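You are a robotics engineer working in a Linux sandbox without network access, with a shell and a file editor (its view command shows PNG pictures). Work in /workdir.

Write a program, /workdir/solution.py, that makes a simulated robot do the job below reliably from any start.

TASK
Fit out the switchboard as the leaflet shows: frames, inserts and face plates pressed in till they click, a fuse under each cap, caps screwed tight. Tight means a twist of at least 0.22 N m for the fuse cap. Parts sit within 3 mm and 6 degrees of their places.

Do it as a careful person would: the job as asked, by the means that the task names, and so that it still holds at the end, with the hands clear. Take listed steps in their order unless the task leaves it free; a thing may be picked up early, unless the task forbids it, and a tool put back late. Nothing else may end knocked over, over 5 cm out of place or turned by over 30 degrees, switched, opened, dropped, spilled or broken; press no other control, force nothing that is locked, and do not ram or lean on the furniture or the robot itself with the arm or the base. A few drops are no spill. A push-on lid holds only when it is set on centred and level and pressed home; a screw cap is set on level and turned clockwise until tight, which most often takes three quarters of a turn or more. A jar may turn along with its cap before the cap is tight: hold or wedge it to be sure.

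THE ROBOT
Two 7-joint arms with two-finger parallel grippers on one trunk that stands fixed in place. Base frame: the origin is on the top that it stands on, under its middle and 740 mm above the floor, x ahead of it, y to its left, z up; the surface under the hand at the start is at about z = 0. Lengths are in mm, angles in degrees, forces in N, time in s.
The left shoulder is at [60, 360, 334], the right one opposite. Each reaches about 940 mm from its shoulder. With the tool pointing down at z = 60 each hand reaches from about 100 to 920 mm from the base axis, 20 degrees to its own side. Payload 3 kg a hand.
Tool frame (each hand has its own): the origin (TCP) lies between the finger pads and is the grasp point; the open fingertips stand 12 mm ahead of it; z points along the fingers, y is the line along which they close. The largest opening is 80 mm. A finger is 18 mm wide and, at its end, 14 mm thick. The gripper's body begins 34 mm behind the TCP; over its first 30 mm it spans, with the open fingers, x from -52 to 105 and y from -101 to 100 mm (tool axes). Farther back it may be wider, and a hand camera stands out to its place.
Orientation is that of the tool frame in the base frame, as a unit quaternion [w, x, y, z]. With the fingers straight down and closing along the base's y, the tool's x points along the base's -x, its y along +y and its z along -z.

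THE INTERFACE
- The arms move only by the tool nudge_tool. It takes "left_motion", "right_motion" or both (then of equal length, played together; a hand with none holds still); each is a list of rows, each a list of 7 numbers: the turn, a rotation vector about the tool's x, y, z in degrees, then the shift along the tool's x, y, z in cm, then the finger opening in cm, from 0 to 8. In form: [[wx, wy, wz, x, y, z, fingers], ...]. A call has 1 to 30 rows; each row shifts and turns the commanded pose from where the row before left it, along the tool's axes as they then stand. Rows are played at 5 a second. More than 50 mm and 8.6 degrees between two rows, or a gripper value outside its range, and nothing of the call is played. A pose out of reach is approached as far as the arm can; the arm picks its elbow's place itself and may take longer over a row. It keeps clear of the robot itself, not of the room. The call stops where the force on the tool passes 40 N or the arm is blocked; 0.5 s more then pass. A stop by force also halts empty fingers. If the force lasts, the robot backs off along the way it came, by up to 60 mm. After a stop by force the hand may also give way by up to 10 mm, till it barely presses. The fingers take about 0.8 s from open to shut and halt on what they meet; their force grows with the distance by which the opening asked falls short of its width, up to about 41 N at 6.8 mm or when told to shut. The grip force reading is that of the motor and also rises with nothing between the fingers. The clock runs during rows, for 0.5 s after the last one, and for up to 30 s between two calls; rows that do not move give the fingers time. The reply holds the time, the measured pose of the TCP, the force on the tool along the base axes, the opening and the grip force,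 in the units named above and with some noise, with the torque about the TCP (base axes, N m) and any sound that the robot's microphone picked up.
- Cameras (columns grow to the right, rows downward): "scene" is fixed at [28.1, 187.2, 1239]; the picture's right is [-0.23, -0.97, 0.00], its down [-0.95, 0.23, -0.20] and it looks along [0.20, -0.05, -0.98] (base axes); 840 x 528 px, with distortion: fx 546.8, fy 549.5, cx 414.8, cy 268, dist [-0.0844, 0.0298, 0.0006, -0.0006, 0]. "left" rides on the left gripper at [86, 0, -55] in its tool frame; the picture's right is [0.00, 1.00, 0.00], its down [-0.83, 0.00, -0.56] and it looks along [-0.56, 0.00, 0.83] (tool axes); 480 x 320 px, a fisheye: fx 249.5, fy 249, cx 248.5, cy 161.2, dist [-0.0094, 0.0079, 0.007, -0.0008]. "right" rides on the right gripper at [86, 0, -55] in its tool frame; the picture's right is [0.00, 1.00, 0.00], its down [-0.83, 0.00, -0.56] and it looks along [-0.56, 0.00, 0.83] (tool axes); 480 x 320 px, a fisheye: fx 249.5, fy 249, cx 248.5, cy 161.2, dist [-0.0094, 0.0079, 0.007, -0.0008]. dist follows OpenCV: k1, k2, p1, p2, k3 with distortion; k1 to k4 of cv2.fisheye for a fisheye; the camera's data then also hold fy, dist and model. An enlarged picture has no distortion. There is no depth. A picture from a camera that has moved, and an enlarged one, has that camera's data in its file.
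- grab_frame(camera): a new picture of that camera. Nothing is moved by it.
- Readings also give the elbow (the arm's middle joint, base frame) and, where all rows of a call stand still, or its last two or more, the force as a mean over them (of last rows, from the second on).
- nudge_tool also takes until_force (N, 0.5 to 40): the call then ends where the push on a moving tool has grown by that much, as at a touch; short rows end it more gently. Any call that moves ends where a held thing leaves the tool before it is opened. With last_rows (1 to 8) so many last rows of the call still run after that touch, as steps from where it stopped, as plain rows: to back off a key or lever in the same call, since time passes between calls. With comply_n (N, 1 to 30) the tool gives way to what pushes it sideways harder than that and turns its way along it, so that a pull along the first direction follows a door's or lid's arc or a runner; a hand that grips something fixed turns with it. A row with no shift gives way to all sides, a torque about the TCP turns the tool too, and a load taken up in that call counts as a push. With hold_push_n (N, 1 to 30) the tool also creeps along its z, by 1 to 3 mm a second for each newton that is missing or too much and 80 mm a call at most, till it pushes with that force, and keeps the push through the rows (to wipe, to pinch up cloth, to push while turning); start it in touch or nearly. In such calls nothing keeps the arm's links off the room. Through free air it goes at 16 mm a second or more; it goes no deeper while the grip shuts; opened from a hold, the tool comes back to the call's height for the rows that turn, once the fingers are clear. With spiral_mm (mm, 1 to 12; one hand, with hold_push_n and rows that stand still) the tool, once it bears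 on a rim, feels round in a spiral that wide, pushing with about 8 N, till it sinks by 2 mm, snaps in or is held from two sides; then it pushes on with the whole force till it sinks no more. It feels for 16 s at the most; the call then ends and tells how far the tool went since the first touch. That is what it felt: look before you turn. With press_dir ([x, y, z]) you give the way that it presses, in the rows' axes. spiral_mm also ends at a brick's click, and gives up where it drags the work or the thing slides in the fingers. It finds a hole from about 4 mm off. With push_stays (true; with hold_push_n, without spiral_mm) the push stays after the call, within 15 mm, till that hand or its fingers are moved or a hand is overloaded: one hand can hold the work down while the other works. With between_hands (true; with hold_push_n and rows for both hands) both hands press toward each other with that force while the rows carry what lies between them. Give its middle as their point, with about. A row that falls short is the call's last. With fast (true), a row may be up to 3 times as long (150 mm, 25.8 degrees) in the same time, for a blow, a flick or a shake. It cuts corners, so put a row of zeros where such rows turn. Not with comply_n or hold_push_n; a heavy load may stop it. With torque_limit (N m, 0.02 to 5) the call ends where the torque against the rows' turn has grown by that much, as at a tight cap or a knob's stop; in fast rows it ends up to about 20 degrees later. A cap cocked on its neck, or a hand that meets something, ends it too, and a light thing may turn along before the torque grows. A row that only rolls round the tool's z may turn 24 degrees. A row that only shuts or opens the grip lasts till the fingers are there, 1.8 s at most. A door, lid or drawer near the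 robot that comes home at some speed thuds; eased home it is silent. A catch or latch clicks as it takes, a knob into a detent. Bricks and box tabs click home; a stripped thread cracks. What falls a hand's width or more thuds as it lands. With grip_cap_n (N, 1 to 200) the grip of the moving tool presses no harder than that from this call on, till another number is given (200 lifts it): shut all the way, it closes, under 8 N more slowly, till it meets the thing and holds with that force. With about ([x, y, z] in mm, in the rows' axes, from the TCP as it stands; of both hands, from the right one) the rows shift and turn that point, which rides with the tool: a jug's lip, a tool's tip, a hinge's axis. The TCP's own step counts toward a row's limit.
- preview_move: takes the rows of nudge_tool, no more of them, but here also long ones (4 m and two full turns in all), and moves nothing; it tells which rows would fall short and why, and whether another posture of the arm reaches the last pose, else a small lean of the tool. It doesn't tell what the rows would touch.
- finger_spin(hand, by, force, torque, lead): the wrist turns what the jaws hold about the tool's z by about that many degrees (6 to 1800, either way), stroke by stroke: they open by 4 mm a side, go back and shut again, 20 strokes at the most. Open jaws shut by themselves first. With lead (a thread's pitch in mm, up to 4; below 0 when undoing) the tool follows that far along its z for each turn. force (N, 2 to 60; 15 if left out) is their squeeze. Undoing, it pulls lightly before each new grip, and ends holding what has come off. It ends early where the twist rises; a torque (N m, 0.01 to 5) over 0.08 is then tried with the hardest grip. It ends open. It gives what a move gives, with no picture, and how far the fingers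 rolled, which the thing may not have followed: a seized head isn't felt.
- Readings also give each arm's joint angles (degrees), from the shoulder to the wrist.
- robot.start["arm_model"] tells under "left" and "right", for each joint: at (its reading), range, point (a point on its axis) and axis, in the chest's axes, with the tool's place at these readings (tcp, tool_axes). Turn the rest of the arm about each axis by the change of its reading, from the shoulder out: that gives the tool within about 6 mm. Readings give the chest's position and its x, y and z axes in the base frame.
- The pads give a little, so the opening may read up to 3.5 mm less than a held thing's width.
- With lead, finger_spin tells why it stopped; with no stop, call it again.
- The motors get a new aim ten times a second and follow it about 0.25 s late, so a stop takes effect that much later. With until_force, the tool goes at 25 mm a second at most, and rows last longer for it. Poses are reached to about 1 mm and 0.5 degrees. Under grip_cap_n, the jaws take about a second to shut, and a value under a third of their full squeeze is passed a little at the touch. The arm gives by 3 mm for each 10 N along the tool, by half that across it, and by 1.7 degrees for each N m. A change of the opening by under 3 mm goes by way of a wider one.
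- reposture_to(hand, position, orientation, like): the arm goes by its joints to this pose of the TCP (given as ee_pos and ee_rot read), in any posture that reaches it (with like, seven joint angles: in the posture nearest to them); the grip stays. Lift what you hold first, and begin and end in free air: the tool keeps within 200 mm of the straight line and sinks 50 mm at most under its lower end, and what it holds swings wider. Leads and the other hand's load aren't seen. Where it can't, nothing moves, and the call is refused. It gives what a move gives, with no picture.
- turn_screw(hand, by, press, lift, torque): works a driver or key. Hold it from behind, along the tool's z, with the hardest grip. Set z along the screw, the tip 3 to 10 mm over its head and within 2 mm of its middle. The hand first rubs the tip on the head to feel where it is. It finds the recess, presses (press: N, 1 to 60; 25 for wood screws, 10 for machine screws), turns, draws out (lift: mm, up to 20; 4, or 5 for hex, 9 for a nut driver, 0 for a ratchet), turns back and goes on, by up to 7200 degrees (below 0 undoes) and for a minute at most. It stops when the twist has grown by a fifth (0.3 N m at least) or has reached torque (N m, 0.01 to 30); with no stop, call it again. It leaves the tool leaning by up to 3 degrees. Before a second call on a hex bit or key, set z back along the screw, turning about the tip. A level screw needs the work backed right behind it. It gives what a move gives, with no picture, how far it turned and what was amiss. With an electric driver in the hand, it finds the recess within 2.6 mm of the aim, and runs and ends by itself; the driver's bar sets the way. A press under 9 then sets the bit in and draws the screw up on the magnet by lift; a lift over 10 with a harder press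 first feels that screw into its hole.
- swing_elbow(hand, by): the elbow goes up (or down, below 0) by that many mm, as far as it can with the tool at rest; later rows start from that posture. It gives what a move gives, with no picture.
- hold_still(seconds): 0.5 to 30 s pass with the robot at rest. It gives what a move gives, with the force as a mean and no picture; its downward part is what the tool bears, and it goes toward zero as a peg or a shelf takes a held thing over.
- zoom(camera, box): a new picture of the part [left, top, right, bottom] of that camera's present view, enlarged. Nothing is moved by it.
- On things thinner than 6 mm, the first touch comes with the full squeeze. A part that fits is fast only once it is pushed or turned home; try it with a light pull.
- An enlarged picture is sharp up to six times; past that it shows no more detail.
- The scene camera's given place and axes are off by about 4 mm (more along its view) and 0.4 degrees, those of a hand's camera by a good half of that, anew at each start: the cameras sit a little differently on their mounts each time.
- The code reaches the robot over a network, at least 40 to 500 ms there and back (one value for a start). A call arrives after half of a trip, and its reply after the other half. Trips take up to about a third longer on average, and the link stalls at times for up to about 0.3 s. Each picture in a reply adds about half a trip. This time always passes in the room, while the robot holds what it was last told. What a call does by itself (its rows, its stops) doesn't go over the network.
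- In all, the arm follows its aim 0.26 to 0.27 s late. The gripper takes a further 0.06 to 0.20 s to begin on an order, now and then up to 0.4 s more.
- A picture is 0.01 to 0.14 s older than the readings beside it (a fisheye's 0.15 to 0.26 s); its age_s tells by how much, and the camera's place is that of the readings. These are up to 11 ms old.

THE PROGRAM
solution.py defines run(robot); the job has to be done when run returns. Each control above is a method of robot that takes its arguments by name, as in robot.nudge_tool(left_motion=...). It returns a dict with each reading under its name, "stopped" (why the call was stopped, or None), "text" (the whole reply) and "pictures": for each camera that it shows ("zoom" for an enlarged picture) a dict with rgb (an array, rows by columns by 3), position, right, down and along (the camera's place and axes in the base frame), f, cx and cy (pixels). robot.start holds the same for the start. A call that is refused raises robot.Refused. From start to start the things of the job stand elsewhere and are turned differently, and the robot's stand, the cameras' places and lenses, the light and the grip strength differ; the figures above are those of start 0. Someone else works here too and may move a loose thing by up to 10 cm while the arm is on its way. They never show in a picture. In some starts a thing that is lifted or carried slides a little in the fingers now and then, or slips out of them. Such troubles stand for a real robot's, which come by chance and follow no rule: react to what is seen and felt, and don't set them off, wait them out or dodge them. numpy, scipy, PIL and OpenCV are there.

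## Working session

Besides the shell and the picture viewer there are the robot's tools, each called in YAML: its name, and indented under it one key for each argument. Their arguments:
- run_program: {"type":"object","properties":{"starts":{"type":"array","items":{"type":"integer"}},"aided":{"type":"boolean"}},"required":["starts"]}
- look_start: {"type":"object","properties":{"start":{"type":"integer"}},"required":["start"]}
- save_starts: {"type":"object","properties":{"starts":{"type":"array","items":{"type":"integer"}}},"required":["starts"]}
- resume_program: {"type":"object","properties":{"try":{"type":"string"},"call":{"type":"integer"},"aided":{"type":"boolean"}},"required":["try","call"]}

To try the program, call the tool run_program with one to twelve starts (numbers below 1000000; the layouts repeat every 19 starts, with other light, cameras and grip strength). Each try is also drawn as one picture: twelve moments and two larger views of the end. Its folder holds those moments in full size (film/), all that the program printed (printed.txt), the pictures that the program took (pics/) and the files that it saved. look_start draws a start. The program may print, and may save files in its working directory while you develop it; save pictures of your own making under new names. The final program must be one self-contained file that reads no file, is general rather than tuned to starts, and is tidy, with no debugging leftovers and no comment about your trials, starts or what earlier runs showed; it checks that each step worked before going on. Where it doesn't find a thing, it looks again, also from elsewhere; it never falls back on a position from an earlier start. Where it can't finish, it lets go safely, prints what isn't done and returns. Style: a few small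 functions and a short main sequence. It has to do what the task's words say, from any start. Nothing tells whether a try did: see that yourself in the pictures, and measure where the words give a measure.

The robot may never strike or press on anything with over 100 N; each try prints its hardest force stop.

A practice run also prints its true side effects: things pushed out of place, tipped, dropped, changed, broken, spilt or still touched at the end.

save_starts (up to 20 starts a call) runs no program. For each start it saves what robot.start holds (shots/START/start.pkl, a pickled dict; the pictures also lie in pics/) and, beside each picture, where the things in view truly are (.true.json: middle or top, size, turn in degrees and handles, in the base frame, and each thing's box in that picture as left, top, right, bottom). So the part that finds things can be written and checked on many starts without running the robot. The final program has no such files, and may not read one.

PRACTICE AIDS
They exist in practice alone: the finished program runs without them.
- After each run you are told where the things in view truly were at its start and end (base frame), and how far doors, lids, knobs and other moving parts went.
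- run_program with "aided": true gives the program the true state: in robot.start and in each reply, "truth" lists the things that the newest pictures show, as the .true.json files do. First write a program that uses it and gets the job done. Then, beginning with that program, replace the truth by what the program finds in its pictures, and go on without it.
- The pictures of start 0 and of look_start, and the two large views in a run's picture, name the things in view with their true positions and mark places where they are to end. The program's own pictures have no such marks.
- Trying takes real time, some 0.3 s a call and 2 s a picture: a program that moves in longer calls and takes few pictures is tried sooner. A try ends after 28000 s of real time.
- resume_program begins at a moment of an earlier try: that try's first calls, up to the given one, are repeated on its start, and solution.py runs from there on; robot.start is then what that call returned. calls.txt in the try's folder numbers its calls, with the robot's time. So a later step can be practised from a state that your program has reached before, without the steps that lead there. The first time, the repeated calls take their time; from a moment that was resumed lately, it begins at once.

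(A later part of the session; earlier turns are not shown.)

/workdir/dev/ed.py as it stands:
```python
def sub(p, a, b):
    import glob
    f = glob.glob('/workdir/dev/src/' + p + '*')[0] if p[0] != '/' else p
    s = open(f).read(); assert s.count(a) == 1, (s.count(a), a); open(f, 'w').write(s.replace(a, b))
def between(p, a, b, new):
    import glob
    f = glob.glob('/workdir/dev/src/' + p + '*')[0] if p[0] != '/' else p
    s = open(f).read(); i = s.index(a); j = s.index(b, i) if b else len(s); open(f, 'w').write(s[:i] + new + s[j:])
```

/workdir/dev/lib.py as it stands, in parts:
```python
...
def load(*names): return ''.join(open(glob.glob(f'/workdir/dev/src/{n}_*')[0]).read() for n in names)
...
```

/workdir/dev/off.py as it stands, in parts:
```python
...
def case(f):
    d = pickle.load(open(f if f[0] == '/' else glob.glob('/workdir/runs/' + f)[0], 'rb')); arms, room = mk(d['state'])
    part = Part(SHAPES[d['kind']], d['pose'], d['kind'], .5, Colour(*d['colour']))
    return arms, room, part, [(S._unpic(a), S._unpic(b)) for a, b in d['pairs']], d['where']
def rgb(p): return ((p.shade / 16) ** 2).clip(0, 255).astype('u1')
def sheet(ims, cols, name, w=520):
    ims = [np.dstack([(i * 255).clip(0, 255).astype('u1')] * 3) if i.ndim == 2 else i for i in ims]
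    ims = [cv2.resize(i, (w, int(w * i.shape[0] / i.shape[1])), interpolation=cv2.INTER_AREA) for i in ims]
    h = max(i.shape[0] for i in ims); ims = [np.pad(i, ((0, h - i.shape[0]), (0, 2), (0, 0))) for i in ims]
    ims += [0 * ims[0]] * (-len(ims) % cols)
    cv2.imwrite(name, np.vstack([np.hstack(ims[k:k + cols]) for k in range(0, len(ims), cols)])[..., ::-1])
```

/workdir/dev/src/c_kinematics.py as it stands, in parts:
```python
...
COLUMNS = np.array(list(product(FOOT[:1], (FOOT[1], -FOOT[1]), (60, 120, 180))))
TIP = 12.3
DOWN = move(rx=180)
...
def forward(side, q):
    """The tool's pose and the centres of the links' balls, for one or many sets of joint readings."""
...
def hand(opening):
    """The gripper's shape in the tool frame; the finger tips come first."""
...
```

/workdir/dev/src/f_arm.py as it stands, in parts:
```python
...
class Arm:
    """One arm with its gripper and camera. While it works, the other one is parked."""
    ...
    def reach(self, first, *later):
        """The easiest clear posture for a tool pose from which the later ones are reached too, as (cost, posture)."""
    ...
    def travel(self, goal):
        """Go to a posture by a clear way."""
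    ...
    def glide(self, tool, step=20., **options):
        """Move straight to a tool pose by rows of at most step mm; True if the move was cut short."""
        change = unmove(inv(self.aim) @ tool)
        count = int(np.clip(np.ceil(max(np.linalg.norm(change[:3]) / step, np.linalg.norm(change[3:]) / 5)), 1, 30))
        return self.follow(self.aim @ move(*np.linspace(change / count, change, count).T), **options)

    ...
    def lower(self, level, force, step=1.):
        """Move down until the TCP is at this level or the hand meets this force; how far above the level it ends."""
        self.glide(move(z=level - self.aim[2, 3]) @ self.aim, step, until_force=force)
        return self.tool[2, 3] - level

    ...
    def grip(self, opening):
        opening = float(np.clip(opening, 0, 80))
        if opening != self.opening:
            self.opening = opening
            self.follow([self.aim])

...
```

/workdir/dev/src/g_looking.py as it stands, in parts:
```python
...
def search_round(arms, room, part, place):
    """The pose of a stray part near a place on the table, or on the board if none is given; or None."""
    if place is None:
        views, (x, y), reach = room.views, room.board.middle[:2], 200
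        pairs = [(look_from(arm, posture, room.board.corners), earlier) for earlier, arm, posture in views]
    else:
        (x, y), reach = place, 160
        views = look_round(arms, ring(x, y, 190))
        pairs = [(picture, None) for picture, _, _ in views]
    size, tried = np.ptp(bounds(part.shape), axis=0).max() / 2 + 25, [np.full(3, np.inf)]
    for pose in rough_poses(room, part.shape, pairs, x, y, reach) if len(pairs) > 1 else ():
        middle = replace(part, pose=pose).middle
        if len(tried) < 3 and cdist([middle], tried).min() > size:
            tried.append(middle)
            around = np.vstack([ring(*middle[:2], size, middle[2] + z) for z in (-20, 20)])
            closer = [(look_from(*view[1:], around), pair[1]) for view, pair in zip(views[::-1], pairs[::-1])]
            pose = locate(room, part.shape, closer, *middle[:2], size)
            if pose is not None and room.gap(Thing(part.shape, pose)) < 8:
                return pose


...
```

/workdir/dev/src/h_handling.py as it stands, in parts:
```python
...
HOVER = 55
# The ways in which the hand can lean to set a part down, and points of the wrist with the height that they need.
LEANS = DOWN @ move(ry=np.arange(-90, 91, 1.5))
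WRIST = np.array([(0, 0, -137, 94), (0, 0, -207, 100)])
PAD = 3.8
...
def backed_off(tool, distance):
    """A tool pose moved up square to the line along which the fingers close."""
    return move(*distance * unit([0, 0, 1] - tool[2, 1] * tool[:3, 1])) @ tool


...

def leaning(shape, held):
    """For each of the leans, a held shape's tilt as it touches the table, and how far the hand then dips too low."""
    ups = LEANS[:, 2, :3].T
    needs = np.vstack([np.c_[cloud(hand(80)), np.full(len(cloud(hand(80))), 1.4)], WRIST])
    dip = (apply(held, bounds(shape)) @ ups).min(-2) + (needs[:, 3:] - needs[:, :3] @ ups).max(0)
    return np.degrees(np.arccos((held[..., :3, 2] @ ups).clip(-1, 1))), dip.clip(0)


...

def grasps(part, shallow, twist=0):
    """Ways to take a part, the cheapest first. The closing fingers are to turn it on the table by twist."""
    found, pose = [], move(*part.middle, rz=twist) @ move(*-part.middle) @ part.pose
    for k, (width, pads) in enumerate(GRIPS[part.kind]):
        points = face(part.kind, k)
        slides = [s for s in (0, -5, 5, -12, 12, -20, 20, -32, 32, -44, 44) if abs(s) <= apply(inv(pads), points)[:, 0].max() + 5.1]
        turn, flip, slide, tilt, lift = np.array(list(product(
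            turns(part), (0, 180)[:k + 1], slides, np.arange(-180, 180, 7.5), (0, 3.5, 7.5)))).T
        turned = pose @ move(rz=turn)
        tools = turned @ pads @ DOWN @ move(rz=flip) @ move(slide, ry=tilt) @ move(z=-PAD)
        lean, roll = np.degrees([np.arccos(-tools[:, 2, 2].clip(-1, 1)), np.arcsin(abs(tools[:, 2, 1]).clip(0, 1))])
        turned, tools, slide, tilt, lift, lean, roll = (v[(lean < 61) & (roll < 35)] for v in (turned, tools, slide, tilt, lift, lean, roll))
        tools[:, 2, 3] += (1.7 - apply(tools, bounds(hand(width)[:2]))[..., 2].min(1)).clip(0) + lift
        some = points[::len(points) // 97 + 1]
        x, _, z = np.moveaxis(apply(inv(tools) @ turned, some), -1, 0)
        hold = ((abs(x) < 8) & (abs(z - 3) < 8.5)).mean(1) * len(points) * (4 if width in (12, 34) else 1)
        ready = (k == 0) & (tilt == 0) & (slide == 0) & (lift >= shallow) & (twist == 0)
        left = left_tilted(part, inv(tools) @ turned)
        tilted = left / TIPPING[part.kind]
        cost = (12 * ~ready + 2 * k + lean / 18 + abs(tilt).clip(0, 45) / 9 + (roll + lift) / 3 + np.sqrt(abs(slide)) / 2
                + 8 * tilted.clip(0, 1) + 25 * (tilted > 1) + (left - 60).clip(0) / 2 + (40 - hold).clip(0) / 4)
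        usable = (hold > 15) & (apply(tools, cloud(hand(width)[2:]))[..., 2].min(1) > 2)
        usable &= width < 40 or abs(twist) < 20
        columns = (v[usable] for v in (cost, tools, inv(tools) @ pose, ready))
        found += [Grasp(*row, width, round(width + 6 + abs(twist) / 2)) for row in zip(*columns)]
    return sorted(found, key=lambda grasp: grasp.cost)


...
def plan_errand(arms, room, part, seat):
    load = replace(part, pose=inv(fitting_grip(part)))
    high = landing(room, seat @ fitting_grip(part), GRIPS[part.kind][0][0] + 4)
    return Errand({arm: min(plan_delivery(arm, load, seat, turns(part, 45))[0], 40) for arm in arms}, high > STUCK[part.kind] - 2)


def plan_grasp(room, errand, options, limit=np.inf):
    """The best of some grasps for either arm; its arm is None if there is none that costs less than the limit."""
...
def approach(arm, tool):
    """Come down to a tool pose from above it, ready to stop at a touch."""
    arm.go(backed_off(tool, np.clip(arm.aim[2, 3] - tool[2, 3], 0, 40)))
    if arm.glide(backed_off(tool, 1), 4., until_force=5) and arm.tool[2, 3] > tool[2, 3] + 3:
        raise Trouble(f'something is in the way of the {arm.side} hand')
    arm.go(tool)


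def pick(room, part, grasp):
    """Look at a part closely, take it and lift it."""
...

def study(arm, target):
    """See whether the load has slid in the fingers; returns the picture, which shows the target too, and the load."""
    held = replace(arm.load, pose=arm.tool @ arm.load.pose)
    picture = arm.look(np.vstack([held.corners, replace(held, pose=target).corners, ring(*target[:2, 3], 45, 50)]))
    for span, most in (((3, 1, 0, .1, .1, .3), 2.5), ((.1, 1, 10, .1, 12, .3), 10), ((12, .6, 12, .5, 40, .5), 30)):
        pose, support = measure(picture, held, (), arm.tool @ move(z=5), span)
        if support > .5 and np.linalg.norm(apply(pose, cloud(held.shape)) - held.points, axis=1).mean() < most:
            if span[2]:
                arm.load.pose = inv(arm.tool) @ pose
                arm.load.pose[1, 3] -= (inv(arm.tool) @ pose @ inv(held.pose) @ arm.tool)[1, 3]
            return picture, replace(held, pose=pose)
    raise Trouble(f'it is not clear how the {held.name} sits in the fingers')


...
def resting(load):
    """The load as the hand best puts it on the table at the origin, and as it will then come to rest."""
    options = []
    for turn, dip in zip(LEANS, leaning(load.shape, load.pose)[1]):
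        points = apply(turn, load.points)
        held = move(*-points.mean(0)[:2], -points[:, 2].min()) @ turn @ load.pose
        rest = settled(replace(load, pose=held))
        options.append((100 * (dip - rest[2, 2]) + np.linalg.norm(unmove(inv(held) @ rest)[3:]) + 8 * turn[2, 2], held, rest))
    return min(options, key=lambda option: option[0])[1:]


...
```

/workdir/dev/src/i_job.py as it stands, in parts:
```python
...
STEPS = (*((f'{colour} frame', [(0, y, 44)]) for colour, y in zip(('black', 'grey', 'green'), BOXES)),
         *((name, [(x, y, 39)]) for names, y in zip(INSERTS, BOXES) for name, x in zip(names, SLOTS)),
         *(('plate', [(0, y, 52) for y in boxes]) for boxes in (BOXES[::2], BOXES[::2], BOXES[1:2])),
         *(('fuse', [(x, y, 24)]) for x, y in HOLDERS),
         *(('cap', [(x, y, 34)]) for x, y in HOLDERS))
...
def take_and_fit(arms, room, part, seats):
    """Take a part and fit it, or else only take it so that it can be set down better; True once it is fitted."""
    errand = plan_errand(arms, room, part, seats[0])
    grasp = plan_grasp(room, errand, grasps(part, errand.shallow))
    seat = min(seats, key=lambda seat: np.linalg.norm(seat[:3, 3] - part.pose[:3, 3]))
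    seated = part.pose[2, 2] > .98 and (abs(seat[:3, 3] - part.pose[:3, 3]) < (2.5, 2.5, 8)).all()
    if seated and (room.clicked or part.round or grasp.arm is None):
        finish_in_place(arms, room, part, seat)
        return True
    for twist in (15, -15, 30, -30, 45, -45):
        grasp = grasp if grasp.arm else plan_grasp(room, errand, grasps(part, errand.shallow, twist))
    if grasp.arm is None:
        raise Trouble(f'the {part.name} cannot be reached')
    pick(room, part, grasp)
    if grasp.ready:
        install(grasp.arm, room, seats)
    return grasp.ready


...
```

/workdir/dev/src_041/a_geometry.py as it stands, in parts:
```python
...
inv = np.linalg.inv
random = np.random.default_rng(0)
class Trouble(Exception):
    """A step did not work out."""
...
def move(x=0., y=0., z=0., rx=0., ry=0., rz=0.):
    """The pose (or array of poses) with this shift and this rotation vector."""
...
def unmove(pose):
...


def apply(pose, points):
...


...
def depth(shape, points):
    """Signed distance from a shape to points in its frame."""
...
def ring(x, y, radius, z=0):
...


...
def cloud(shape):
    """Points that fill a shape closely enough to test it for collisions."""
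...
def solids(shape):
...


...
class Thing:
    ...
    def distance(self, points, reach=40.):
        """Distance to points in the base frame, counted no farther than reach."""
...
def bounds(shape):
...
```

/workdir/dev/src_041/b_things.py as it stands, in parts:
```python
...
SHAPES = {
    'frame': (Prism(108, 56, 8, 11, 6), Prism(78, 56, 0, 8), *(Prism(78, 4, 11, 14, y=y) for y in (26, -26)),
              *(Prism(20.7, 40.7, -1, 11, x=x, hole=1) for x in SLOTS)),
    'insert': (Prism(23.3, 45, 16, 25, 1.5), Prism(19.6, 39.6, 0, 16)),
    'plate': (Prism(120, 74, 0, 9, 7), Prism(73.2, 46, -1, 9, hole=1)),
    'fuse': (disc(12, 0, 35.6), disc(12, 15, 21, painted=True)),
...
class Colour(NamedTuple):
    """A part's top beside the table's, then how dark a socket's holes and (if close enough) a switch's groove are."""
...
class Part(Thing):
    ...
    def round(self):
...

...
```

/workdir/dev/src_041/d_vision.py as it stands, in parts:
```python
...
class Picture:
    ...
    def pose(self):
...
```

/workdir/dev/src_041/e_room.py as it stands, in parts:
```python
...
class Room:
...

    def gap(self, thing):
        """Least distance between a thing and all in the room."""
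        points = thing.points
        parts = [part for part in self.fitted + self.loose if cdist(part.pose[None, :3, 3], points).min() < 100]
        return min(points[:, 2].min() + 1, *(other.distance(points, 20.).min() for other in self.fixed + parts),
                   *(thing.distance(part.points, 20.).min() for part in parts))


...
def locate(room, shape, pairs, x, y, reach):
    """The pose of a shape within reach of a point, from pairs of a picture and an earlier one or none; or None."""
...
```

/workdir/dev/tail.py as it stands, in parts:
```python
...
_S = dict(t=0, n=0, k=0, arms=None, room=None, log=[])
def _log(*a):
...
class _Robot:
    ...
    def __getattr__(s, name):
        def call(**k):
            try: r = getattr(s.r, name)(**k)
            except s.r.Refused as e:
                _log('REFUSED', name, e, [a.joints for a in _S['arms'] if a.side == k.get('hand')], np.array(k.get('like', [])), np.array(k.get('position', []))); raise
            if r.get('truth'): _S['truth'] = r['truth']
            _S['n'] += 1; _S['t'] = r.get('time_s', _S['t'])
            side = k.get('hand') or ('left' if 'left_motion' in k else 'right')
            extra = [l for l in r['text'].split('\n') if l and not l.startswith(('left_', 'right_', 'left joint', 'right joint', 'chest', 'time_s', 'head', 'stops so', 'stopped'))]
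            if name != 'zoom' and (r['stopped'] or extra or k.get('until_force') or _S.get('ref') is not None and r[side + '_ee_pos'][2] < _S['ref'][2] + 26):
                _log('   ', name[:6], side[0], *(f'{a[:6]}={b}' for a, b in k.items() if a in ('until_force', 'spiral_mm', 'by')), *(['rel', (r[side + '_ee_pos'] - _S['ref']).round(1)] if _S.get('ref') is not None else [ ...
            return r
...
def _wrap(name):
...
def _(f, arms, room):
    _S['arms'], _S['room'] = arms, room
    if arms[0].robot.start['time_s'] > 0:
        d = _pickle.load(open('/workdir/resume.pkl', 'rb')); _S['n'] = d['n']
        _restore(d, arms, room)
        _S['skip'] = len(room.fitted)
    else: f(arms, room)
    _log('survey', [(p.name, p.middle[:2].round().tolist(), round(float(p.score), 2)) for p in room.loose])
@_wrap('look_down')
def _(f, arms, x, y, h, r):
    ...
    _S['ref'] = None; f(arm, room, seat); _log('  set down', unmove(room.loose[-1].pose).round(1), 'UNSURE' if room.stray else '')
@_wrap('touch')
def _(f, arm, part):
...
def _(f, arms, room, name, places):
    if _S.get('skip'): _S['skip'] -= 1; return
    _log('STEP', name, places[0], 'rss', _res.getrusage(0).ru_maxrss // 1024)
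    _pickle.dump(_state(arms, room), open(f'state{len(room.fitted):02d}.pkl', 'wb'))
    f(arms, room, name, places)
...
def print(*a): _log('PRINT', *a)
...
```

```bash
cd /workdir; PYTHONPATH=dev python - <<'E'
from ed import *
between('h', 'def leaning', 'def grasps', '''def leaning(points, held):
    """For each of the leans, the tilt of a held part as its points touch the table, and how far the hand is then too low."""
    ups = LEANS[:, 2, :3].T
    lowest = np.min([(cloud(hand(80)) @ ups).min(0) - 1.4, *(z * ups[2] - height for z, height in WRIST)], 0)
    dip = (apply(held, points) @ ups).min(-2) - lowest
    return np.degrees(np.arccos((held[..., :3, 2] @ ups).clip(-1, 1))), dip.clip(0)


def left_tilted(part, held):
    """The tilt that is left when a part, held in these ways, is stood up as far as the hand can lean."""
    tilt, dip = leaning(np.vstack([bounds((p,)) for p in solids(part.shape)]), held)
    return np.where(dip > 0, 180, np.minimum(tilt, 180 - tilt) if part.kind == 'fuse' else tilt).min(-1)


''')
sub('h', "WRIST = np.array([(0, 0, -137, 94), (0, 0, -207, 100)])", "WRIST = ((-137, 94), (-207, 100))")
sub('h', "and points of the wrist with the height that they need.", "and places along its z with the height that the wrist needs there.")
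sub('h', "leaning(load.shape, load.pose)", "leaning(cloud(load.shape), load.pose)")
E
dev/build
(dev/py /tmp/t8.py frame 1 80; dev/py /tmp/t8.py cap 1 90) > /tmp/a.txt 2>&1 & (dev/py /tmp/t8.py fuse 1 70; dev/py /tmp/t8.py insert 1 100) > /tmp/b.txt 2>&1; wait; cat /tmp/a.txt /tmp/b.txt
```

```text
1793 solution.py
59 att0 [205. 396.] near 2 14 | w56 tw0 c42 lean 45/69 66>0 2s
54 att0 [412. 285.] near plate 25 | w56 tw0 c40 lean 30/85 65>0 2s
55 att0 [356. 338.] near plate 15 | w56 tw0 c44 lean 22/84 74>0 3s
59 att0 [145.  91.] near insert 19 | w56 tw0 c47 lean 30/85 65>0 4s
58 att0 [467. 393.] near plate 9 | w56 tw0 c45 lean 30/85 65>0 1s
60 att0 [198. 608.] near frame 12 | w56 tw0 c51 lean 30/76 74>0 3s
54 att0 [255.  91.] near frame 18 | w56 tw0 c41 lean 30/85 65>0 2s
59 att0 [119. 206.] near 2 38 | w28.3 tw0 c76 lean 30/30 180>180 | w56 tw0 c75 lean 45/45 180>180 | w56 tw0 c47 lean 23/80 78>0 11s
58 att0 [193. 200.] near 5 32 | w56 tw0 c48 lean 38/72 70>0 2s
53 att0 [298. 488.] near frame 40 | w56 tw0 c42 lean 30/85 65>0 4s
62 att0 [176. 466.] near frame 28 | w56 tw0 c46 lean 45/69 66>0 2s
61 att0 [375. 154.] near plate 17 | w56 tw0 c44 lean 38/72 70>0 2s
53 att0 [206. 285.] near 5 1 | w28.3 tw0 c96 lean 0/0 180>180 | w56 tw0 c48 lean 15/87 78>0 13s
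53 att0 [295. 562.] near frame 45 | w56 tw0 c41 lean 30/85 65>0 3s
58 att0 [654. 501.] near 6 46 | w56 tw0 c42 lean 30/85 65>0 3s
54 att0 [211. 110.] near frame 29 | w56 tw0 c41 lean 30/85 65>0 2s
58 att0 [587. 514.] near 6 75 | w56 tw0 c44 lean 22/87 70>0 2s
60 att0 [230. 636.] near frame 38 | w56 tw0 c44 lean 30/85 65>0 2s
61 att0 [314. 194.] near 5 46 | w56 tw0 c42 lean 30/85 65>0 2s
55 att0 [267. 124.] near 5 6 | w56 tw0 c44 lean 22/87 70>0 2s
59 att0 [476. 314.] near 6 31 | w56 tw0 c46 lean 22/87 70>0 3s
61 att0 [280. 180.] near frame 21 | w56 tw0 c44 lean 30/76 74>0 2s
53 att0 [340. 517.] near 5 67 | w56 tw0 c42 lean 30/85 65>0 4s
62 att0 [209. 574.] near frame 2 | w56 tw0 c47 lean 38/72 70>0 2s
59 att0 [366. 342.] near 5 7 | w56 tw0 c52 lean 30/85 65>0 4s
frame stages [ 0 23  1  1  0  0]
59 att0 [508.   2.] near 6 39 | w34 tw0 c56 lean 0/0 90>90 | w34 tw0 c28 lean 23/56 12>0 10s
56 att1 [ 256. -252.] near cap 54 | w34 tw0 c78 lean 30/54 96>90 | w34 tw0 c34 lean 8/57 25>0 10s
59 att0 [438.  -4.] near 5 1 | w34 tw0 c35 lean 27/56 12>0 4s
60 att1 [ 219. -131.] near 0 163 | w34 tw0 c78 lean 30/54 96>90 | w34 tw0 c32 lean 8/57 25>0 15s
55 att0 [ 295. -323.] near 5 20 | w34 tw0 c35 lean 8/57 25>0 7s
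59 att1 [ 494. -253.] near stand 51 | w34 tw0 c78 lean 30/54 96>90 | w34 tw0 c30 lean 23/55 12>0 8s
53 att1 [ 448. -108.] near stand 6 | w34 tw0 c79 lean 30/54 96>90 | w34 tw0 c29 lean 23/56 12>0 7s
60 att0 [261. -48.] near 5 77 | w34 tw0 c27 lean 52/34 3>0 3s
54 att0 [ 302. -426.] near 5 21 | w34 tw0 c35 lean 47/36 9>0 3s
57 att1 [ 318. -204.] near fuse 31 | w34 tw0 c78 lean 30/54 96>90 | w34 tw0 c32 lean 8/57 25>0 11s
56 att1 [ 318. -242.] near cap 50 | w34 tw0 c78 lean 30/54 96>90 | w34 tw0 c28 lean 52/34 3>0 7s
61 att1 [ 316. -322.] near 5 9 | w34 tw0 c80 lean 52/33 95>90 | w34 tw0 c48 lean 30/0 90>90 | w34 tw0 c32 lean 52/34 3>0 15s
cap stages [0 4 7 1 0 0]
59 att0 [286. -96.] near 5 6 | w35.6 tw0 c74 lean 0/0 90>90 | w12 tw0 c32 lean 30/60 0>0 9s
54 att0 [ 441. -181.] near 5 5 | w12 tw0 c38 lean 45/39 6>0 4s
53 att0 [ 273. -163.] near 5 163 | w12 tw0 c33 lean 30/60 0>0 4s
60 att0 [408. -82.] near stand 30 | w12 tw0 c37 lean 22/61 6>0 4s
59 att0 [ 351. -123.] near 5 5 | w12 tw0 c56 lean 0/0 90>90 | w12 tw0 c34 lean 30/60 0>0 8s
57 att0 [ 416. -188.] near stand 13 | w12 tw0 c35 lean 30/60 0>0 4s
53 att0 [253. 217.] near 5 1 | w35.6 tw15 c101 lean 45/0 90>90 | w12 tw0 c34 lean 30/60 0>0 86s
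fuse stages [0 4 3 0 0 0]
59 att2 [361. 328.] near 5 20 | w45 tw0 c81 lean 30/51 99>90 | w45 tw0 c58 lean 0/0 90>90 | w45 tw0 c32 lean 45/34 10>0 10s
60 att3 [147. 110.] near 5 50 | w23.3 tw0 c40 lean 10/57 18>0 15s
59 att0 [186. 139.] near 5 55 | w45 tw0 c36 lean 0/58 24>0 7s
55 att2 [451.  20.] near 5 14 | w45 tw0 c80 lean 30/51 99>90 | w45 tw0 c35 lean 8/58 24>0 3s
55 att2 [ 400. -503.] near insert 26 | w23.3 tw0 c78 lean 30/60 90>90 | w23.3 tw0 c32 lean 23/56 12>0 9s
53 att0 [205. 100.] near 5 32 | w45 tw0 c32 lean 16/56 12>0 2s
59 att1 [ 152. -101.] near insert 49 | w45 tw0 c29 lean 23/54 6>0 2s
59 att3 [211. -70.] near insert 15 | w23.3 tw0 c34 lean 25/56 5>0 3s
59 att3 [ 380. -217.] near fuse 5 | w23.3 tw0 c33 lean 25/54 6>0 7s
56 att1 [284. -16.] near 5 12 | w45 tw0 c32 lean 53/30 0>0 2s
58 att1 [330. -74.] near 5 47 | w45 tw0 c32 lean 16/54 13>0 2s
60 att3 [454. 304.] near 6 52 | w23.3 tw0 c35 lean 10/57 18>0 5s
54 att1 [ 220. -564.] near insert 84 | w45 tw0 c50 lean 8/54 21>0 5s
58 att0 [535. -74.] near stand 31 | w45 tw0 c58 lean 7/0 90>90 | w45 tw0 c29 lean 30/54 6>0 3s
62 att1 [ 294. -192.] near cap 59 | w45 tw0 c28 lean 30/53 0>0 2s
54 att3 [ 386. -452.] near cap 32 | w23.3 tw0 c29 lean 55/30 0>0 2s
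55 att0 [ 335. -414.] near insert 8 | w45 tw0 c27 lean 30/52 0>0 1s
61 att2 [ 142. -457.] near 1 8 | w23.3 tw0 c90 lean 45/45 90>90 | w23.3 tw0 c30 lean 52/34 3>0 6s
62 att0 [498.  10.] near stand 1 | w45 tw0 c35 lean 23/38 23>0 2s
54 att1 [ 366. -751.] near insert 60 | w45 tw0 c30 lean 30/52 0>0 2s
60 att1 [ 342. -102.] near fuse 13 | w45 tw0 c29 lean 53/30 0>0 2s
55 att1 [ 215. -231.] near 5 25 | w45 tw0 c41 lean 8/54 21>0 4s
59 att0 [164.  68.] near insert 53 | w45 tw0 c44 lean 8/57 18>0 2s
56 att2 [ 30. 152.] near 0 76 NONE 24s
insert stages [ 0 18  4  1  0  1]
```

```bash
cd /workdir; cat > /tmp/t13.py <<'E'
from off import *
for f, step in (('041_start69/locate428.pkl', None), ('041_start70/locate1032.pkl', None)):
    arms, room, part, pairs, (x, y, r) = case(f); room.stray = None
    part.pose = S.locate(room, part.shape, pairs, x, y, r); room.loose.append(part)
    seat = room.board.pose @ move(*STEPS[len(room.fitted)][1][0])
    e = plan_errand(arms, room, part, seat); t = time.time()
    for tw in (0, 15, -15, 30, -30, 45, -45):
        g = plan_grasp(room, e, grasps(part, e.shallow, tw))
        if g.arm: break
    print(f, part.kind, part.middle, g.arm and (g.arm.side, g.cost, g.ready, g.tool[:3, 2], g.posture, depth(hand(80), apply(inv(g.tool), COLUMNS)).min()), time.time() - t)
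E
dev/py /tmp/t13.py; ls -d runs/0{3[4-9],4}*start* | sed 's/runs\///' | tr '\n' ' '
```

```text
041_start69/locate428.pkl insert [147.71 234.64  10.96] None 60.93085217475891
041_start70/locate1032.pkl fuse [ 236.98 -339.71    5.87] ('left', np.float64(76.30366019860602), np.False_, array([-0.25, -0.01, -0.97]), array([ 52.19,  56.66,  28.06,  77.01, -11.5 ,  55.08, -96.5 ]), np.float64(137.86739347316336)) 6.528457880020142
034_start8 035_start1 035_start4 035_start8 036_start41 036_start42 036_start43 036_start44 036_start45 036_start46 036_start47 036_start48 036_start49 036_start50 036_start51 036_start52 037_start4 037_start8 038_start41 038_start42 038_start49 039_start41 039_start42 039_start43 039_start45 039_start47 039_start49 040_start53 040_start54 040_start55 040_start56 040_start57 040_start58 040_start59 040_start60 040_start61 040_start62 041_start56 041_start63 041_start64 041_start65 041_start66 041_start67 041_start68 041_start69 041_start70 041_start71 
```

```bash
cd /workdir; cat > /tmp/t14.py <<'E'
from off import *
arms, room, part, pairs, (x, y, r) = case('041_start69/locate428.pkl'); room.stray = None
part.pose = S.locate(room, part.shape, pairs, x, y, r); room.loose.append(part)
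print(unmove(part.pose), part.pose[:3,:3], 'board', unmove(room.board.pose), room.board.distance(part.points, 200.).min(), room.fixed[2].distance(part.points,200.).min())
pickle.dump(part.pose, open('/tmp/p69.pkl','wb'))
rows=[]
for g in grasps(part, False):
    gap = room.gap(Thing(hand(g.opening), g.tool))
    if gap > 1.2:
        al = depth(hand(80), apply(inv(g.tool), COLUMNS)).min(); ab = backed_off(g.tool, 27)
        rows.append((al, depth(hand(80)[4:], apply(inv(g.tool), COLUMNS)).min(),depth(hand(80), apply(inv(ab), COLUMNS)).min(), gap, g.cost, g.width, g.tool[:3,2].round(2), g.tool[:3,0].round(2)))
rows.sort(key=lambda r:-r[0]); print(len(rows))
for r in rows[:8]: print(np.array(r[:6]), *r[6:])
sheet([rgb(p) for p,_ in pairs],3,'/tmp/s.png',400)
E
dev/py /tmp/t14.py; grep -h "REFUSED\|body" runs/041_start69/log.txt runs/041_start70/log.txt | sed -E 's/ +/ /g' | cut -c1-330 | awk 'NR<=3 || NR%25==0' | head
```

```text
[159.54 230.77   9.82 -12.59 -84.14 -15.59] [[ 0.08  0.31 -0.95]
 [-0.05  0.95  0.31]
 [ 1.    0.02  0.09]] board [290.69 192.53   0.    -0.     0.     0.06] 46.97905694619981 34.011200731226864
56
[91.55 91.55 93.77  2.31 56.77 45.  ] [-0.54  0.2  -0.82] [-0.78  0.24  0.58]
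[91.18 91.18 94.64  1.58 54.06 45.  ] [-0.54  0.2  -0.82] [-0.78  0.24  0.58]
[90.72 90.72 94.01  2.4  55.95 45.  ] [-0.54  0.2  -0.82] [-0.78  0.24  0.58]
[90.63 90.63 89.65  2.93 56.6  45.  ] [-0.08  0.05 -1.  ] [ 0.95 -0.31 -0.09]
[90.38 90.38 89.92  3.   52.4  45.  ] [-0.08  0.05 -1.  ] [ 0.95 -0.31 -0.09]
[90.19 90.19 94.25  1.55 55.58 45.  ] [-0.54  0.2  -0.82] [-0.78  0.24  0.58]
[89.83 89.83 93.9   1.92 56.7  45.  ] [-0.54  0.2  -0.82] [-0.78  0.24  0.58]
[89.76 89.76 89.34  2.85 54.29 45.  ] [-0.08  0.05 -1.  ] [ 0.95 -0.31 -0.09]
[ 72 147.9] REFUSED reposture_to it found no way there; nothing moved [array([ 39.9, 6.6, -12.9, 105.4, 38. , 28.7, -76.4])] [ 90.14 33.49 -36.61 110.76 77.75 -27. -153.99] [ 563.11 -104.24 315.41]
[434 865.9] REFUSED reposture_to it found no way there; nothing moved [array([-23.3, 25.5, 86.4, 164. , 126.2, -26.8, -83.8])] [-10.88 36.38 65.77 163.18 127.36 -27.83 -90.5 ] [141.53 236.46 50.94]
[435 867.2] REFUSED reposture_to it found no way there; nothing moved [array([-14.9, 28.5, 73.4, 162.5, 131.5, -25.7, -92.7])] [-10.88 36.38 65.77 163.18 127.36 -27.83 -90.5 ] [141.53 236.46 50.94]
[574 1237.7] REFUSED reposture_to it found no way there; nothing moved [array([ -15.3, 29.2, 66.9, 160.3, 147.3, -29.9, -112.9])] [ -14.03 32.9 66.52 161.18 139.06 -29.83 -104. ] [144.13 240.15 70.04]
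[754 1751.4] REFUSED reposture_to it found no way there; nothing moved [array([ -4.7, 46.3, 68.9, 145.7, 138.1, -26.4, -91.2])] [ -8.19 37.92 63.24 162.19 126. -28.37 -89. ] [141.46 235.25 44.69]
[1037 2014.2] REFUSED reposture_to it found no way there; nothing moved [array([ 24.9, 16. , 22.5, 160.1, 117.3, -23.1, 1.7])] [ 23.29 17.74 24.52 163.17 127.97 -27.72 2.5 ] [ 238.23 -323.84 72.43]
```

View /tmp/s.png

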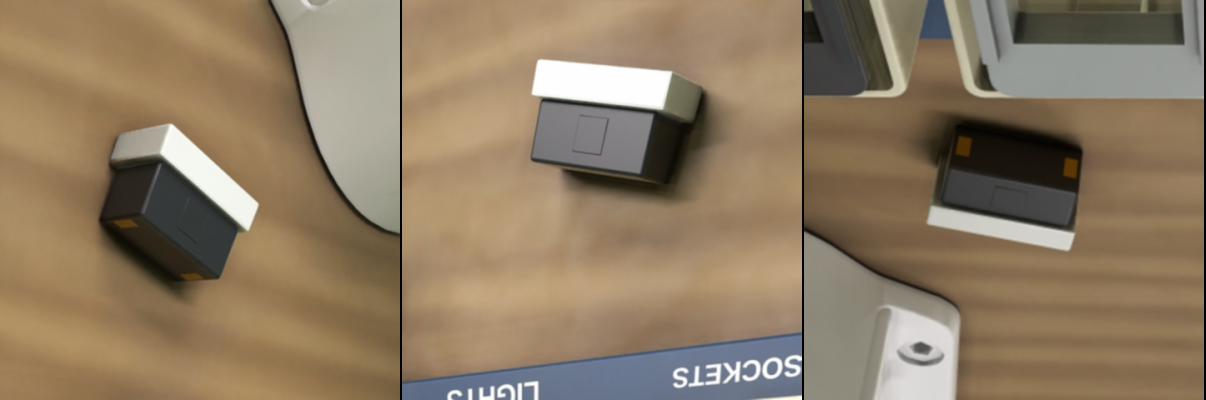

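```bash
cd /workdir; cat dev/res; grep "PRINT\|INJECT\|locate\|STEP" runs/041_start56/log.txt | sed -E 's/ +/ /g' | cut -c1-170 | head -12; grep "PRINT\|INJECT\|locate\|STEP\|RECOVER" runs/041_start69/log.txt | sed -E 's/ +/ /g' | cut -c1-170 | head -22 | tail -10; sed -n '1,3p;426,430p' runs/041_start69/calls.txt | cut -c1-150
```

```text
#!/bin/bash
# res RUN STEP : prepare resume
cp /workdir/runs/$1*/state$2.pkl /workdir/resume.pkl; python -c "
import pickle; d=pickle.load(open('/workdir/resume.pkl','rb')); print(d['n'],d['t'])"
[ 55 111.8] STEP black frame (0, 86, 44) rss 352
[102 211.4] STEP grey frame (0, 0, 44) rss 352
[125 255.9] INJECT [439.6 277.6 120.7]
[127 258.2] PRINT the grey frame slipped out of the fingers; trying again
[146 305.8] locate 464 273 (array([467., 272., 7.]), 'tilt 180') cpu 14 [('grey mou', [466.0, 273.0, 7.0], 180)]
[183 393.5] locate 550 -160 (array([ 551., -160., 7.]), 'tilt 179') cpu 10 [('grey mou', [550.0, -159.0, 7.0], 180)]
[223 479.8] locate 550 -222 (array([ 551., -221., 7.]), 'tilt 180') cpu 10 [('grey mou', [551.0, -221.0, 7.0], 179)]
[259 556.8] locate 580 -281 (array([ 581., -280., 8.]), 'tilt 180') cpu 9 [('grey mou', [581.0, -280.0, 7.0], 180)]
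[297 640.4] locate 581 -341 (array([ 580., -341., 8.]), 'tilt 180') cpu 12 [('grey mou', [580.0, -341.0, 7.0], 180)]
[339 731.2] locate 580 -401 (array([ 580., -401., 7.]), 'tilt 179') cpu 10 [('grey mou', [579.0, -401.0, 7.0], 180)]
[370 801.6] locate 610 -370 (array([ 611., -370., 8.]), 'tilt 180') cpu 9 [('grey mou', [611.0, -370.0, 7.0], 179)]
[405 873.0] locate 579 -281 (array([ 580., -281., 7.]), 'tilt 179') cpu 10 [('grey mou', [580.0, -281.0, 7.0], 180)]
[300 614.4] STEP socket (24.5, 86, 39) rss 522
[332 665.1] STEP socket (0, 86, 39) rss 522
[383 750.6] STEP socket (-24.5, 86, 39) rss 522
[407 791.3] INJECT [265.6 278.7 118.3]
[409 793.7] PRINT the socket slipped out of the fingers; trying again
[410 795.1] RECOVER socket [ 266.9 278.8 94. -0. -0. -179.9]
[428 834.3] locate 144 232 (array([148., 235., 11.]), 'tilt 86') cpu 6 [('socket i', [147.0, 234.0, 11.0], 83)]
[436 868.3] PRINT the left arm fell short of a pose; trying again
[437 869.6] RECOVER socket [159.6 231. 9.9 -13. -85.2 -14.9]
[453 901.2] locate 147 232 (array([148., 234., 11.]), 'tilt 84') cpu 6 [('socket i', [147.0, 234.0, 11.0], 83)]
1 1.6 s nudge_tool
2 3.3 s nudge_tool
3 5.5 s reposture_to
426 831.2 s reposture_to
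427 834.3 s reposture_to
428 834.4 s zoom
429 853.0 s nudge_tool
430 855.8 s reposture_to
```

```bash
cd /workdir; PYTHONPATH=dev python - <<'E'
from ed import *
sub('h', '''def study(arm, target):''', '''def drag_out(arms, room, part):
    """Slide a part that no hand can grasp toward open table, with the finger tips pressed on top of it."""
    points, others = part.points, [thing for thing in room if thing is not part]
    clear = lambda shift: min(thing.distance(points + shift, 90.).min() for thing in others)
    blocked = lambda shift: min(clear(k * shift) for k in (.15, .3, .5, .75)) < min(clear(0), 3) - 1
    shift = max(ring(0, 0, 70), key=lambda shift: clear(shift) - 100 * blocked(shift) + shift[0] / 7)
    top = points[points[:, 2] > points[:, 2].max() - 3]
    for spread, arm in product(np.linspace(5, 30, 400), arms):
        place = move(*.7 * random.choice(top) + .3 * top.mean(0), *random.normal(0, spread, 2))
        tool = place @ move(rz=random.uniform(0, 360)) @ DOWN @ move(z=-TIP)
        tools = move(*np.outer((0, 0, .5, 1), shift)[:, :2].T, (HOVER, 8, 8, 8)) @ tool
        if min(room.gap(Thing(hand(0), pose)) for pose in tools) > 2 and (q := arm.reach(tools[0], tool, tools[3])[1]) is not None:
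            arm.grip(0)
            arm.travel(q)
            room.stray, part.pose = part, move(*shift) @ part.pose
            approach(arm, tools[1])
            arm.lower(tool[2, 3] - 3, 4)
            arm.glide(move(*shift) @ arm.aim, 4., hold_push_n=5, until_force=15)
            return
    raise Trouble(f'the {part.name} cannot be reached')


def study(arm, target):''')
sub('i', '''    if grasp.arm is None:
        raise Trouble(f'the {part.name} cannot be reached')
    pick(room, part, grasp)
    if grasp.ready:''', '''    if grasp.arm:
        pick(room, part, grasp)
    else:
        drag_out(arms, room, part)
    if grasp.ready:''')
sub('/workdir/dev/tail.py', '''        _S['skip'] = len(room.fitted)
''', '''        _S['skip'] = len(room.fitted)
        if 'stray' in d: k, p, c = d['stray']; room.stray = Part(SHAPES[k], p, k, .6, Colour(*c))
        _S['stop'] = d.get('stop')
''')
sub('/workdir/dev/tail.py', '''    _log('STEP', name''', '''    if _S.get('stop') and len(room.fitted) >= _S['stop']: raise Trouble('enough')
    _log('STEP', name''')
sub('/workdir/dev/tail.py', '''@_wrap('touch')''', '''@_wrap('drag_out')
def _(f, arms, room, part):
    _log('DRAG', part.name, part.middle); f(arms, room, part); _log('  dragged to', part.middle)
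@_wrap('touch')''')
sub('/workdir/dev/tail.py', "'w', r[side + '_grip_width'],", "'w', r[side + '_grip_width'], *([np.round(r[side + '_joint angles'])] if name == 'finger_spin' else []),")
E
dev/build
cat > dev/resl <<'E'
#!/bin/bash
# resl FILE [steps] : prepare resume from a locate pickle
python -c "
import pickle; d=pickle.load(open('/workdir/runs/$1','rb')); s=d['state']; s['stray']=(d['kind'],d['pose'],d['colour']); s['stop']=len(s['fitted'])+${2:-1}; pickle.dump(s,open('/workdir/resume.pkl','wb')); print(s['n'],s['t'])"
E
chmod +x dev/resl; dev/resl 041_start69/locate428.pkl
cat > /tmp/t15.py <<'E'
from off import *
arms, room, part, pairs, (x, y, r) = case('041_start69/locate428.pkl'); room.stray = None
part.pose = pickle.load(open('/tmp/p69.pkl','rb')); room.loose.append(part)
Arm.grip = lambda s, o: None
def tr(s, q): print(s.side, q, forward(s.side, q)[0], time.time() - t); 
Arm.travel = tr; S.approach = lambda *a: None; Arm.lower = Arm.glide = lambda *a, **k: None
t = time.time(); S.drag_out(arms, room, part); print(part.middle)
E
dev/py /tmp/t15.py
```

```text
1822 solution.py
428 834.3
left [-13.68  24.83  81.24 164.81 137.18 -28.12  23.5 ] [[  0.06  -0.99  -0.15 141.42]
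 [ -0.99  -0.07   0.12 219.75]
 [ -0.13   0.15  -0.98  89.31]
 [  0.     0.     0.     1.  ]] 1.1598734855651855
[105.1  179.11  10.96]
```

resume_program:
  try: "041_start69"
  call: 428
  aided: true

```text
start 69: the program ran to its end; ended at 1779 s after 373 calls; force stops 4, the hardest at 40 N; side effects: none; picture: runs/042_start69/film.png
truly, at the start (base frame, mm): cartridge fuse middle [475.0, 198.0, 18.0], turned -135.0 degrees; cartridge fuse middle [398.0, 243.0, 18.0], turned -155.0 degrees; black mounting frame middle [205.0, 447.0, 7.0], turned 39.0 degrees; socket insert middle [111.0, 39.0, 13.0], turned -161.0 degrees; socket insert middle [500.0, -212.0, 13.0], turned 175.0 degrees; socket insert middle [441.0, 132.0, 13.0], turned 32.0 degrees; face plate middle [411.0, 372.0, 5.0], turned -119.0 degrees; switch insert middle [398.0, -184.0, 13.0], turned -73.0 degrees; pilot lamp middle [235.0, -115.0, 13.0], turned 62.0 degrees; switch insert middle [489.0, -330.0, 13.0], turned -144.0 degrees; face plate middle [558.0, 472.0, 5.0], turned -90.0 degrees; green mounting frame middle [82.0, 223.0, 7.0], turned -9.0 degrees; blank insert middle [83.0, -32.0, 13.0], turned 45.0 degrees; bell push middle [147.0, -181.0, 13.0], turned 19.0 degrees; blank insert middle [186.0, 127.0, 13.0], turned 165.0 degrees; face plate middle [608.0, 591.0, 5.0], turned 65.0 degrees
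truly, at the end (base frame, mm): cartridge fuse middle [475.0, 198.0, 18.0], turned -135.0 degrees; cartridge fuse middle [398.0, 243.0, 18.0], turned -155.0 degrees; black mounting frame middle [291.0, 289.0, 55.0], turned -90.0 degrees; socket insert middle [424.0, 5.0, 13.0], turned 0.0 degrees; socket insert middle [266.0, 281.0, 65.0], turned -90.0 degrees; socket insert middle [315.0, 289.0, 55.0], turned 90.0 degrees; face plate middle [411.0, 372.0, 5.0], turned -119.0 degrees; switch insert middle [398.0, -184.0, 13.0], turned -73.0 degrees; pilot lamp middle [235.0, -115.0, 13.0], turned 62.0 degrees; switch insert middle [489.0, -330.0, 13.0], turned -144.0 degrees; face plate middle [558.0, 472.0, 5.0], turned -90.0 degrees; green mounting frame middle [93.0, 78.0, 7.0], turned -113.0 degrees; blank insert middle [83.0, -32.0, 13.0], turned 45.0 degrees; bell push middle [147.0, -181.0, 13.0], turned 19.0 degrees; blank insert middle [187.0, 126.0, 13.0], turned 164.0 degrees; face plate middle [608.0, 591.0, 5.0], turned 65.0 degrees
fitted 5 calls 790 sim 1778.8 real 803 cpu 405 rss 510
```

```bash
cd /workdir; dev/log 042_start69 0 900 "look|nudge|repost|measure|colour|seat" | head -50; grep -c . runs/042_start69/calls.txt; grep "STEP" runs/041_start69/log.txt | head -8
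```

```text
428 survey [('plate', [609.0, 592.0], 0.75), ('plate', [559.0, 473.0], 0.83), ('plate', [412.0, 372.0], 0.82), ('fuse', [476.0, 199.0], 0.36), ('bell push', [147.0, -181.0], 0.77), ('cap', [
428 STEP socket (-24.5, 86, 39) rss 97
438 RECOVER socket [266.9 278.8 94. -0. -0. -179.9]
449 rough 291 147 3 []
458 rough 267 279 3 [122. 114. 12.]
464 locate 122 114 None cpu 17 [('green mo', [152.0, 88.0, 7.0], 0)]
471 locate 193 104 None cpu 24 [('blank in', [187.0, 126.0, 13.0], 0)]
483 rough 67 279 3 [122. 97. 17.]
495 locate 122 97 (array([124., 121., 12.]), 'tilt 178') cpu 17 [('green mo', [152.0, 88.0, 7.0], 0)]
495 recovered [123.7 120.2 24.6 -61.5 -168.5 -2.4] middle [123.66 120.56 12.09]
495 grasp right cost 84 w 23.3 29 STAGE z [-0.25 -0.27 -0.93] hover 55 [57. 26. 22. 126. 2. 48. -154.] cpu 0.8
500 PRINT the socket is not where it was seen; trying again
501 RECOVER socket [123.7 120.2 24.6 -61.5 -168.5 -2.4]
512 rough 124 121 3 [180. 61. 12.]
522 locate 180 61 (array([185., 63., -3.]), 'tilt 16') cpu 16 [('green mo', [152.0, 88.0, 7.0], 0)]
522 recovered [183.1 65. -14.9 18.4 -9.3 140.8] middle [185.44 62.58 -2.87]
522 grasp right cost 36 w 45 51 STAGE z [0.31 -0.2 -0.93] hover 55 [25. 27. 53. 138. -59. 52. -17.] cpu 1.2
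528 PRINT something is in the way of the right hand; trying again
529 RECOVER socket [182.2 72.7 -14.9 17.5 -10. 135.1]
539 rough 291 147 3 []
547 rough 184 70 3 [121. 115. 13.]
554 locate 121 115 (array([120., 117., -3.]), 'tilt 12') cpu 18 []
554 recovered [121.9 115.1 -15.2 -4.8 -11.1 -39.8] middle [120.02 116.86 -2.99]
554 grasp right cost 19 w 45 51 ready z [0.15 -0.14 -0.98] hover 55 [20. 46. 64. 130. -65. 58. -11.] cpu 0.3
559 PRINT something is in the way of the right hand; trying again
560 RECOVER socket [124.9 118.4 -15.2 -4.7 -11.1 -39.5]
571 rough 123 120 3 [178. 60. 12.]
580 locate 178 60 (array([185., 63., -3.]), 'tilt 13') cpu 16 [('green mo', [151.0, 89.0, 7.0], 0)]
580 recovered [183. 64.5 -15.6 3.4 12.9 -38.4] middle [185.32 62.94 -3.38]
580 DRAG socket [185.32 62.94 -3.38]
589 dragged to [115.92 72.08 -3.38]
590 RECOVER socket [113.6 73.7 -15.6 3.4 12.9 -38.4]
599 rough 116 72 3 [135. 69. 16.]
607 locate 135 69 (array([140., 74., 1.]), 'tilt 12') cpu 16 []
607 recovered [137.7 76.1 -11.3 5.2 11.6 -39.] middle [139.68 74.21 0.94]
607 grasp left cost 31 w 23.3 35 STAGE z [-0.16 0.15 -0.98] hover 55 [17. 5. 55. 164. 5. 25. -62.] cpu 2.2
610 PRINT the socket is not where it was seen; trying again
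611 RECOVER socket [137.7 76.1 -11.3 5.2 11.6 -39.]
621 rough 140 74 3 [75. 124. 11.]
631 locate 75 124 (array([75., 128., -3.]), 'tilt 14') cpu 16 []
631 recovered [78. 126. -15.3 -17.9 4.1 139.] middle [75.42 127.62 -3.22]
631 grasp left cost 56 w 23.3 35 STAGE z [0.21 -0.13 -0.97] hover 27.5 [62. 5. 16. 170. -114. 12. 61.] cpu 1.0
635 PRINT the socket is not where it was seen; trying again
637 PRINT the left arm fell short of a pose; trying again
639 RECOVER socket [78. 126. -15.3 -17.9 4.1 139.]
646 rough 75 128 2 [72. 123. 11.]
651 locate 72 123 (array([69., 126., -2.]), 'tilt 23') cpu 14 []
651 recovered [65. 128.3 -13.6 30. -4.5 139.4] middle [69.4 126.03 -2.11]
651 grasp right cost 44 w 45 58 STAGE z [0.02 -0.14 -0.99] hover 27.5 [23. 57. 64. 126. -67. 59. 4.] cpu 2.2
661 PRINT the socket is not between the fingers; trying again
790
[ 52   96.4] STEP black frame (0, 86, 44) rss 348
[103  197.7] STEP grey frame (0, 0, 44) rss 348
[180  350.7] STEP green frame (0, -86, 44) rss 400
[300  614.4] STEP socket (24.5, 86, 39) rss 522
[332  665.1] STEP socket (0, 86, 39) rss 522
[383  750.6] STEP socket (-24.5, 86, 39) rss 522
```

View /workdir/runs/042_start69/film.png

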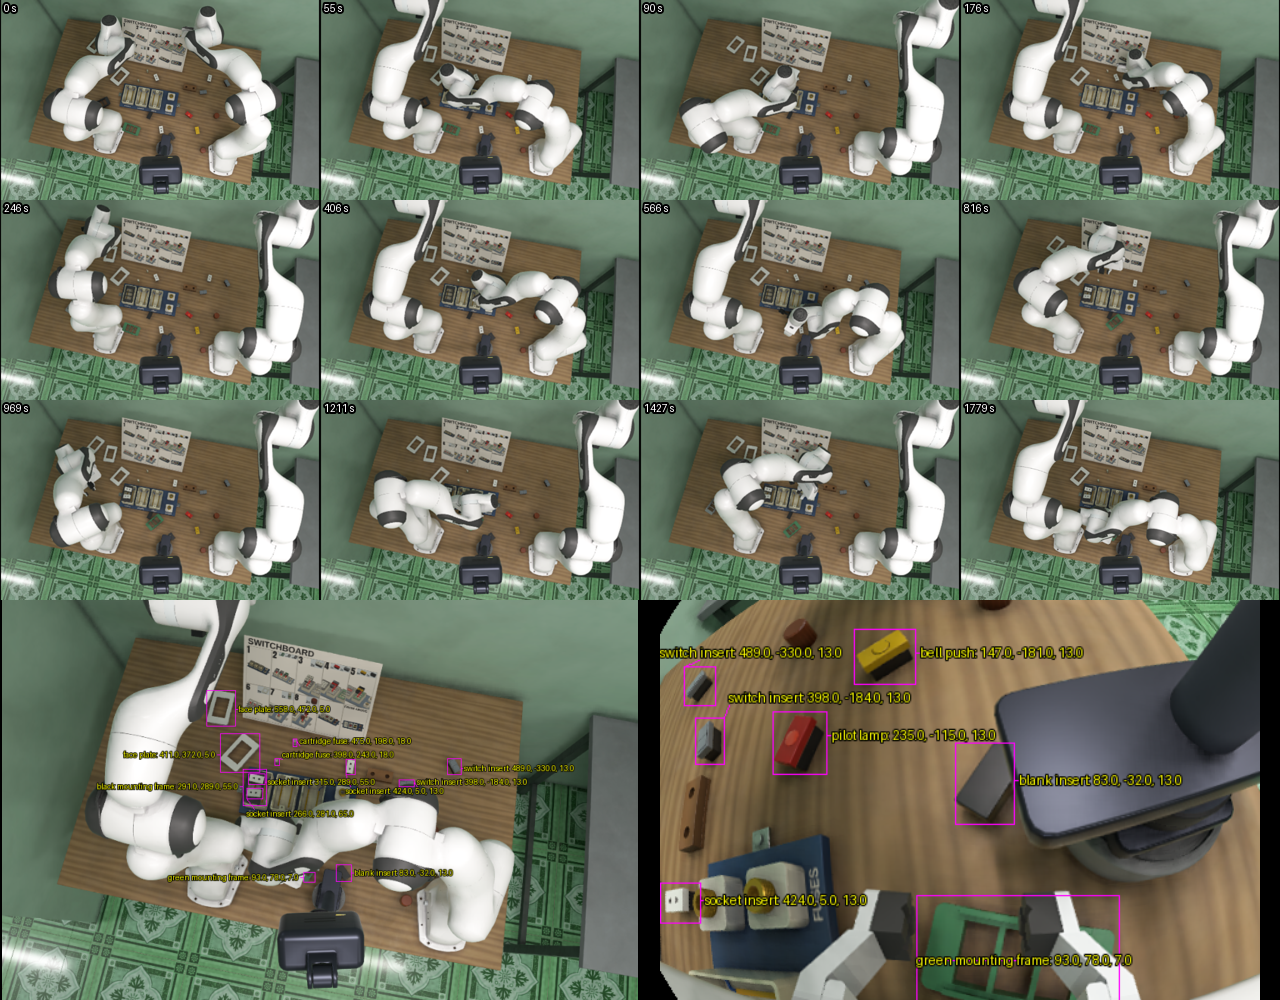

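```bash
cd /workdir; PYTHONPATH=dev python - <<'E'
from ed import *
sub('g', '''            if pose is not None and room.gap(Thing(part.shape, pose)) < 8:
''', '''            if pose is not None and room.bears(Thing(part.shape, pose)):
''')
sub('e', '''    def gap(self, thing):''', '''    def bears(self, thing):
        """Whether a thing neither floats in the air nor is sunk into the table."""
        return self.gap(thing) < 8 and thing.points[:, 2].min() > -5

    def gap(self, thing):''')
E
dev/build; dev/resl 041_start56/locate146.pkl 1
```

```text
1826 solution.py
146 305.8
```

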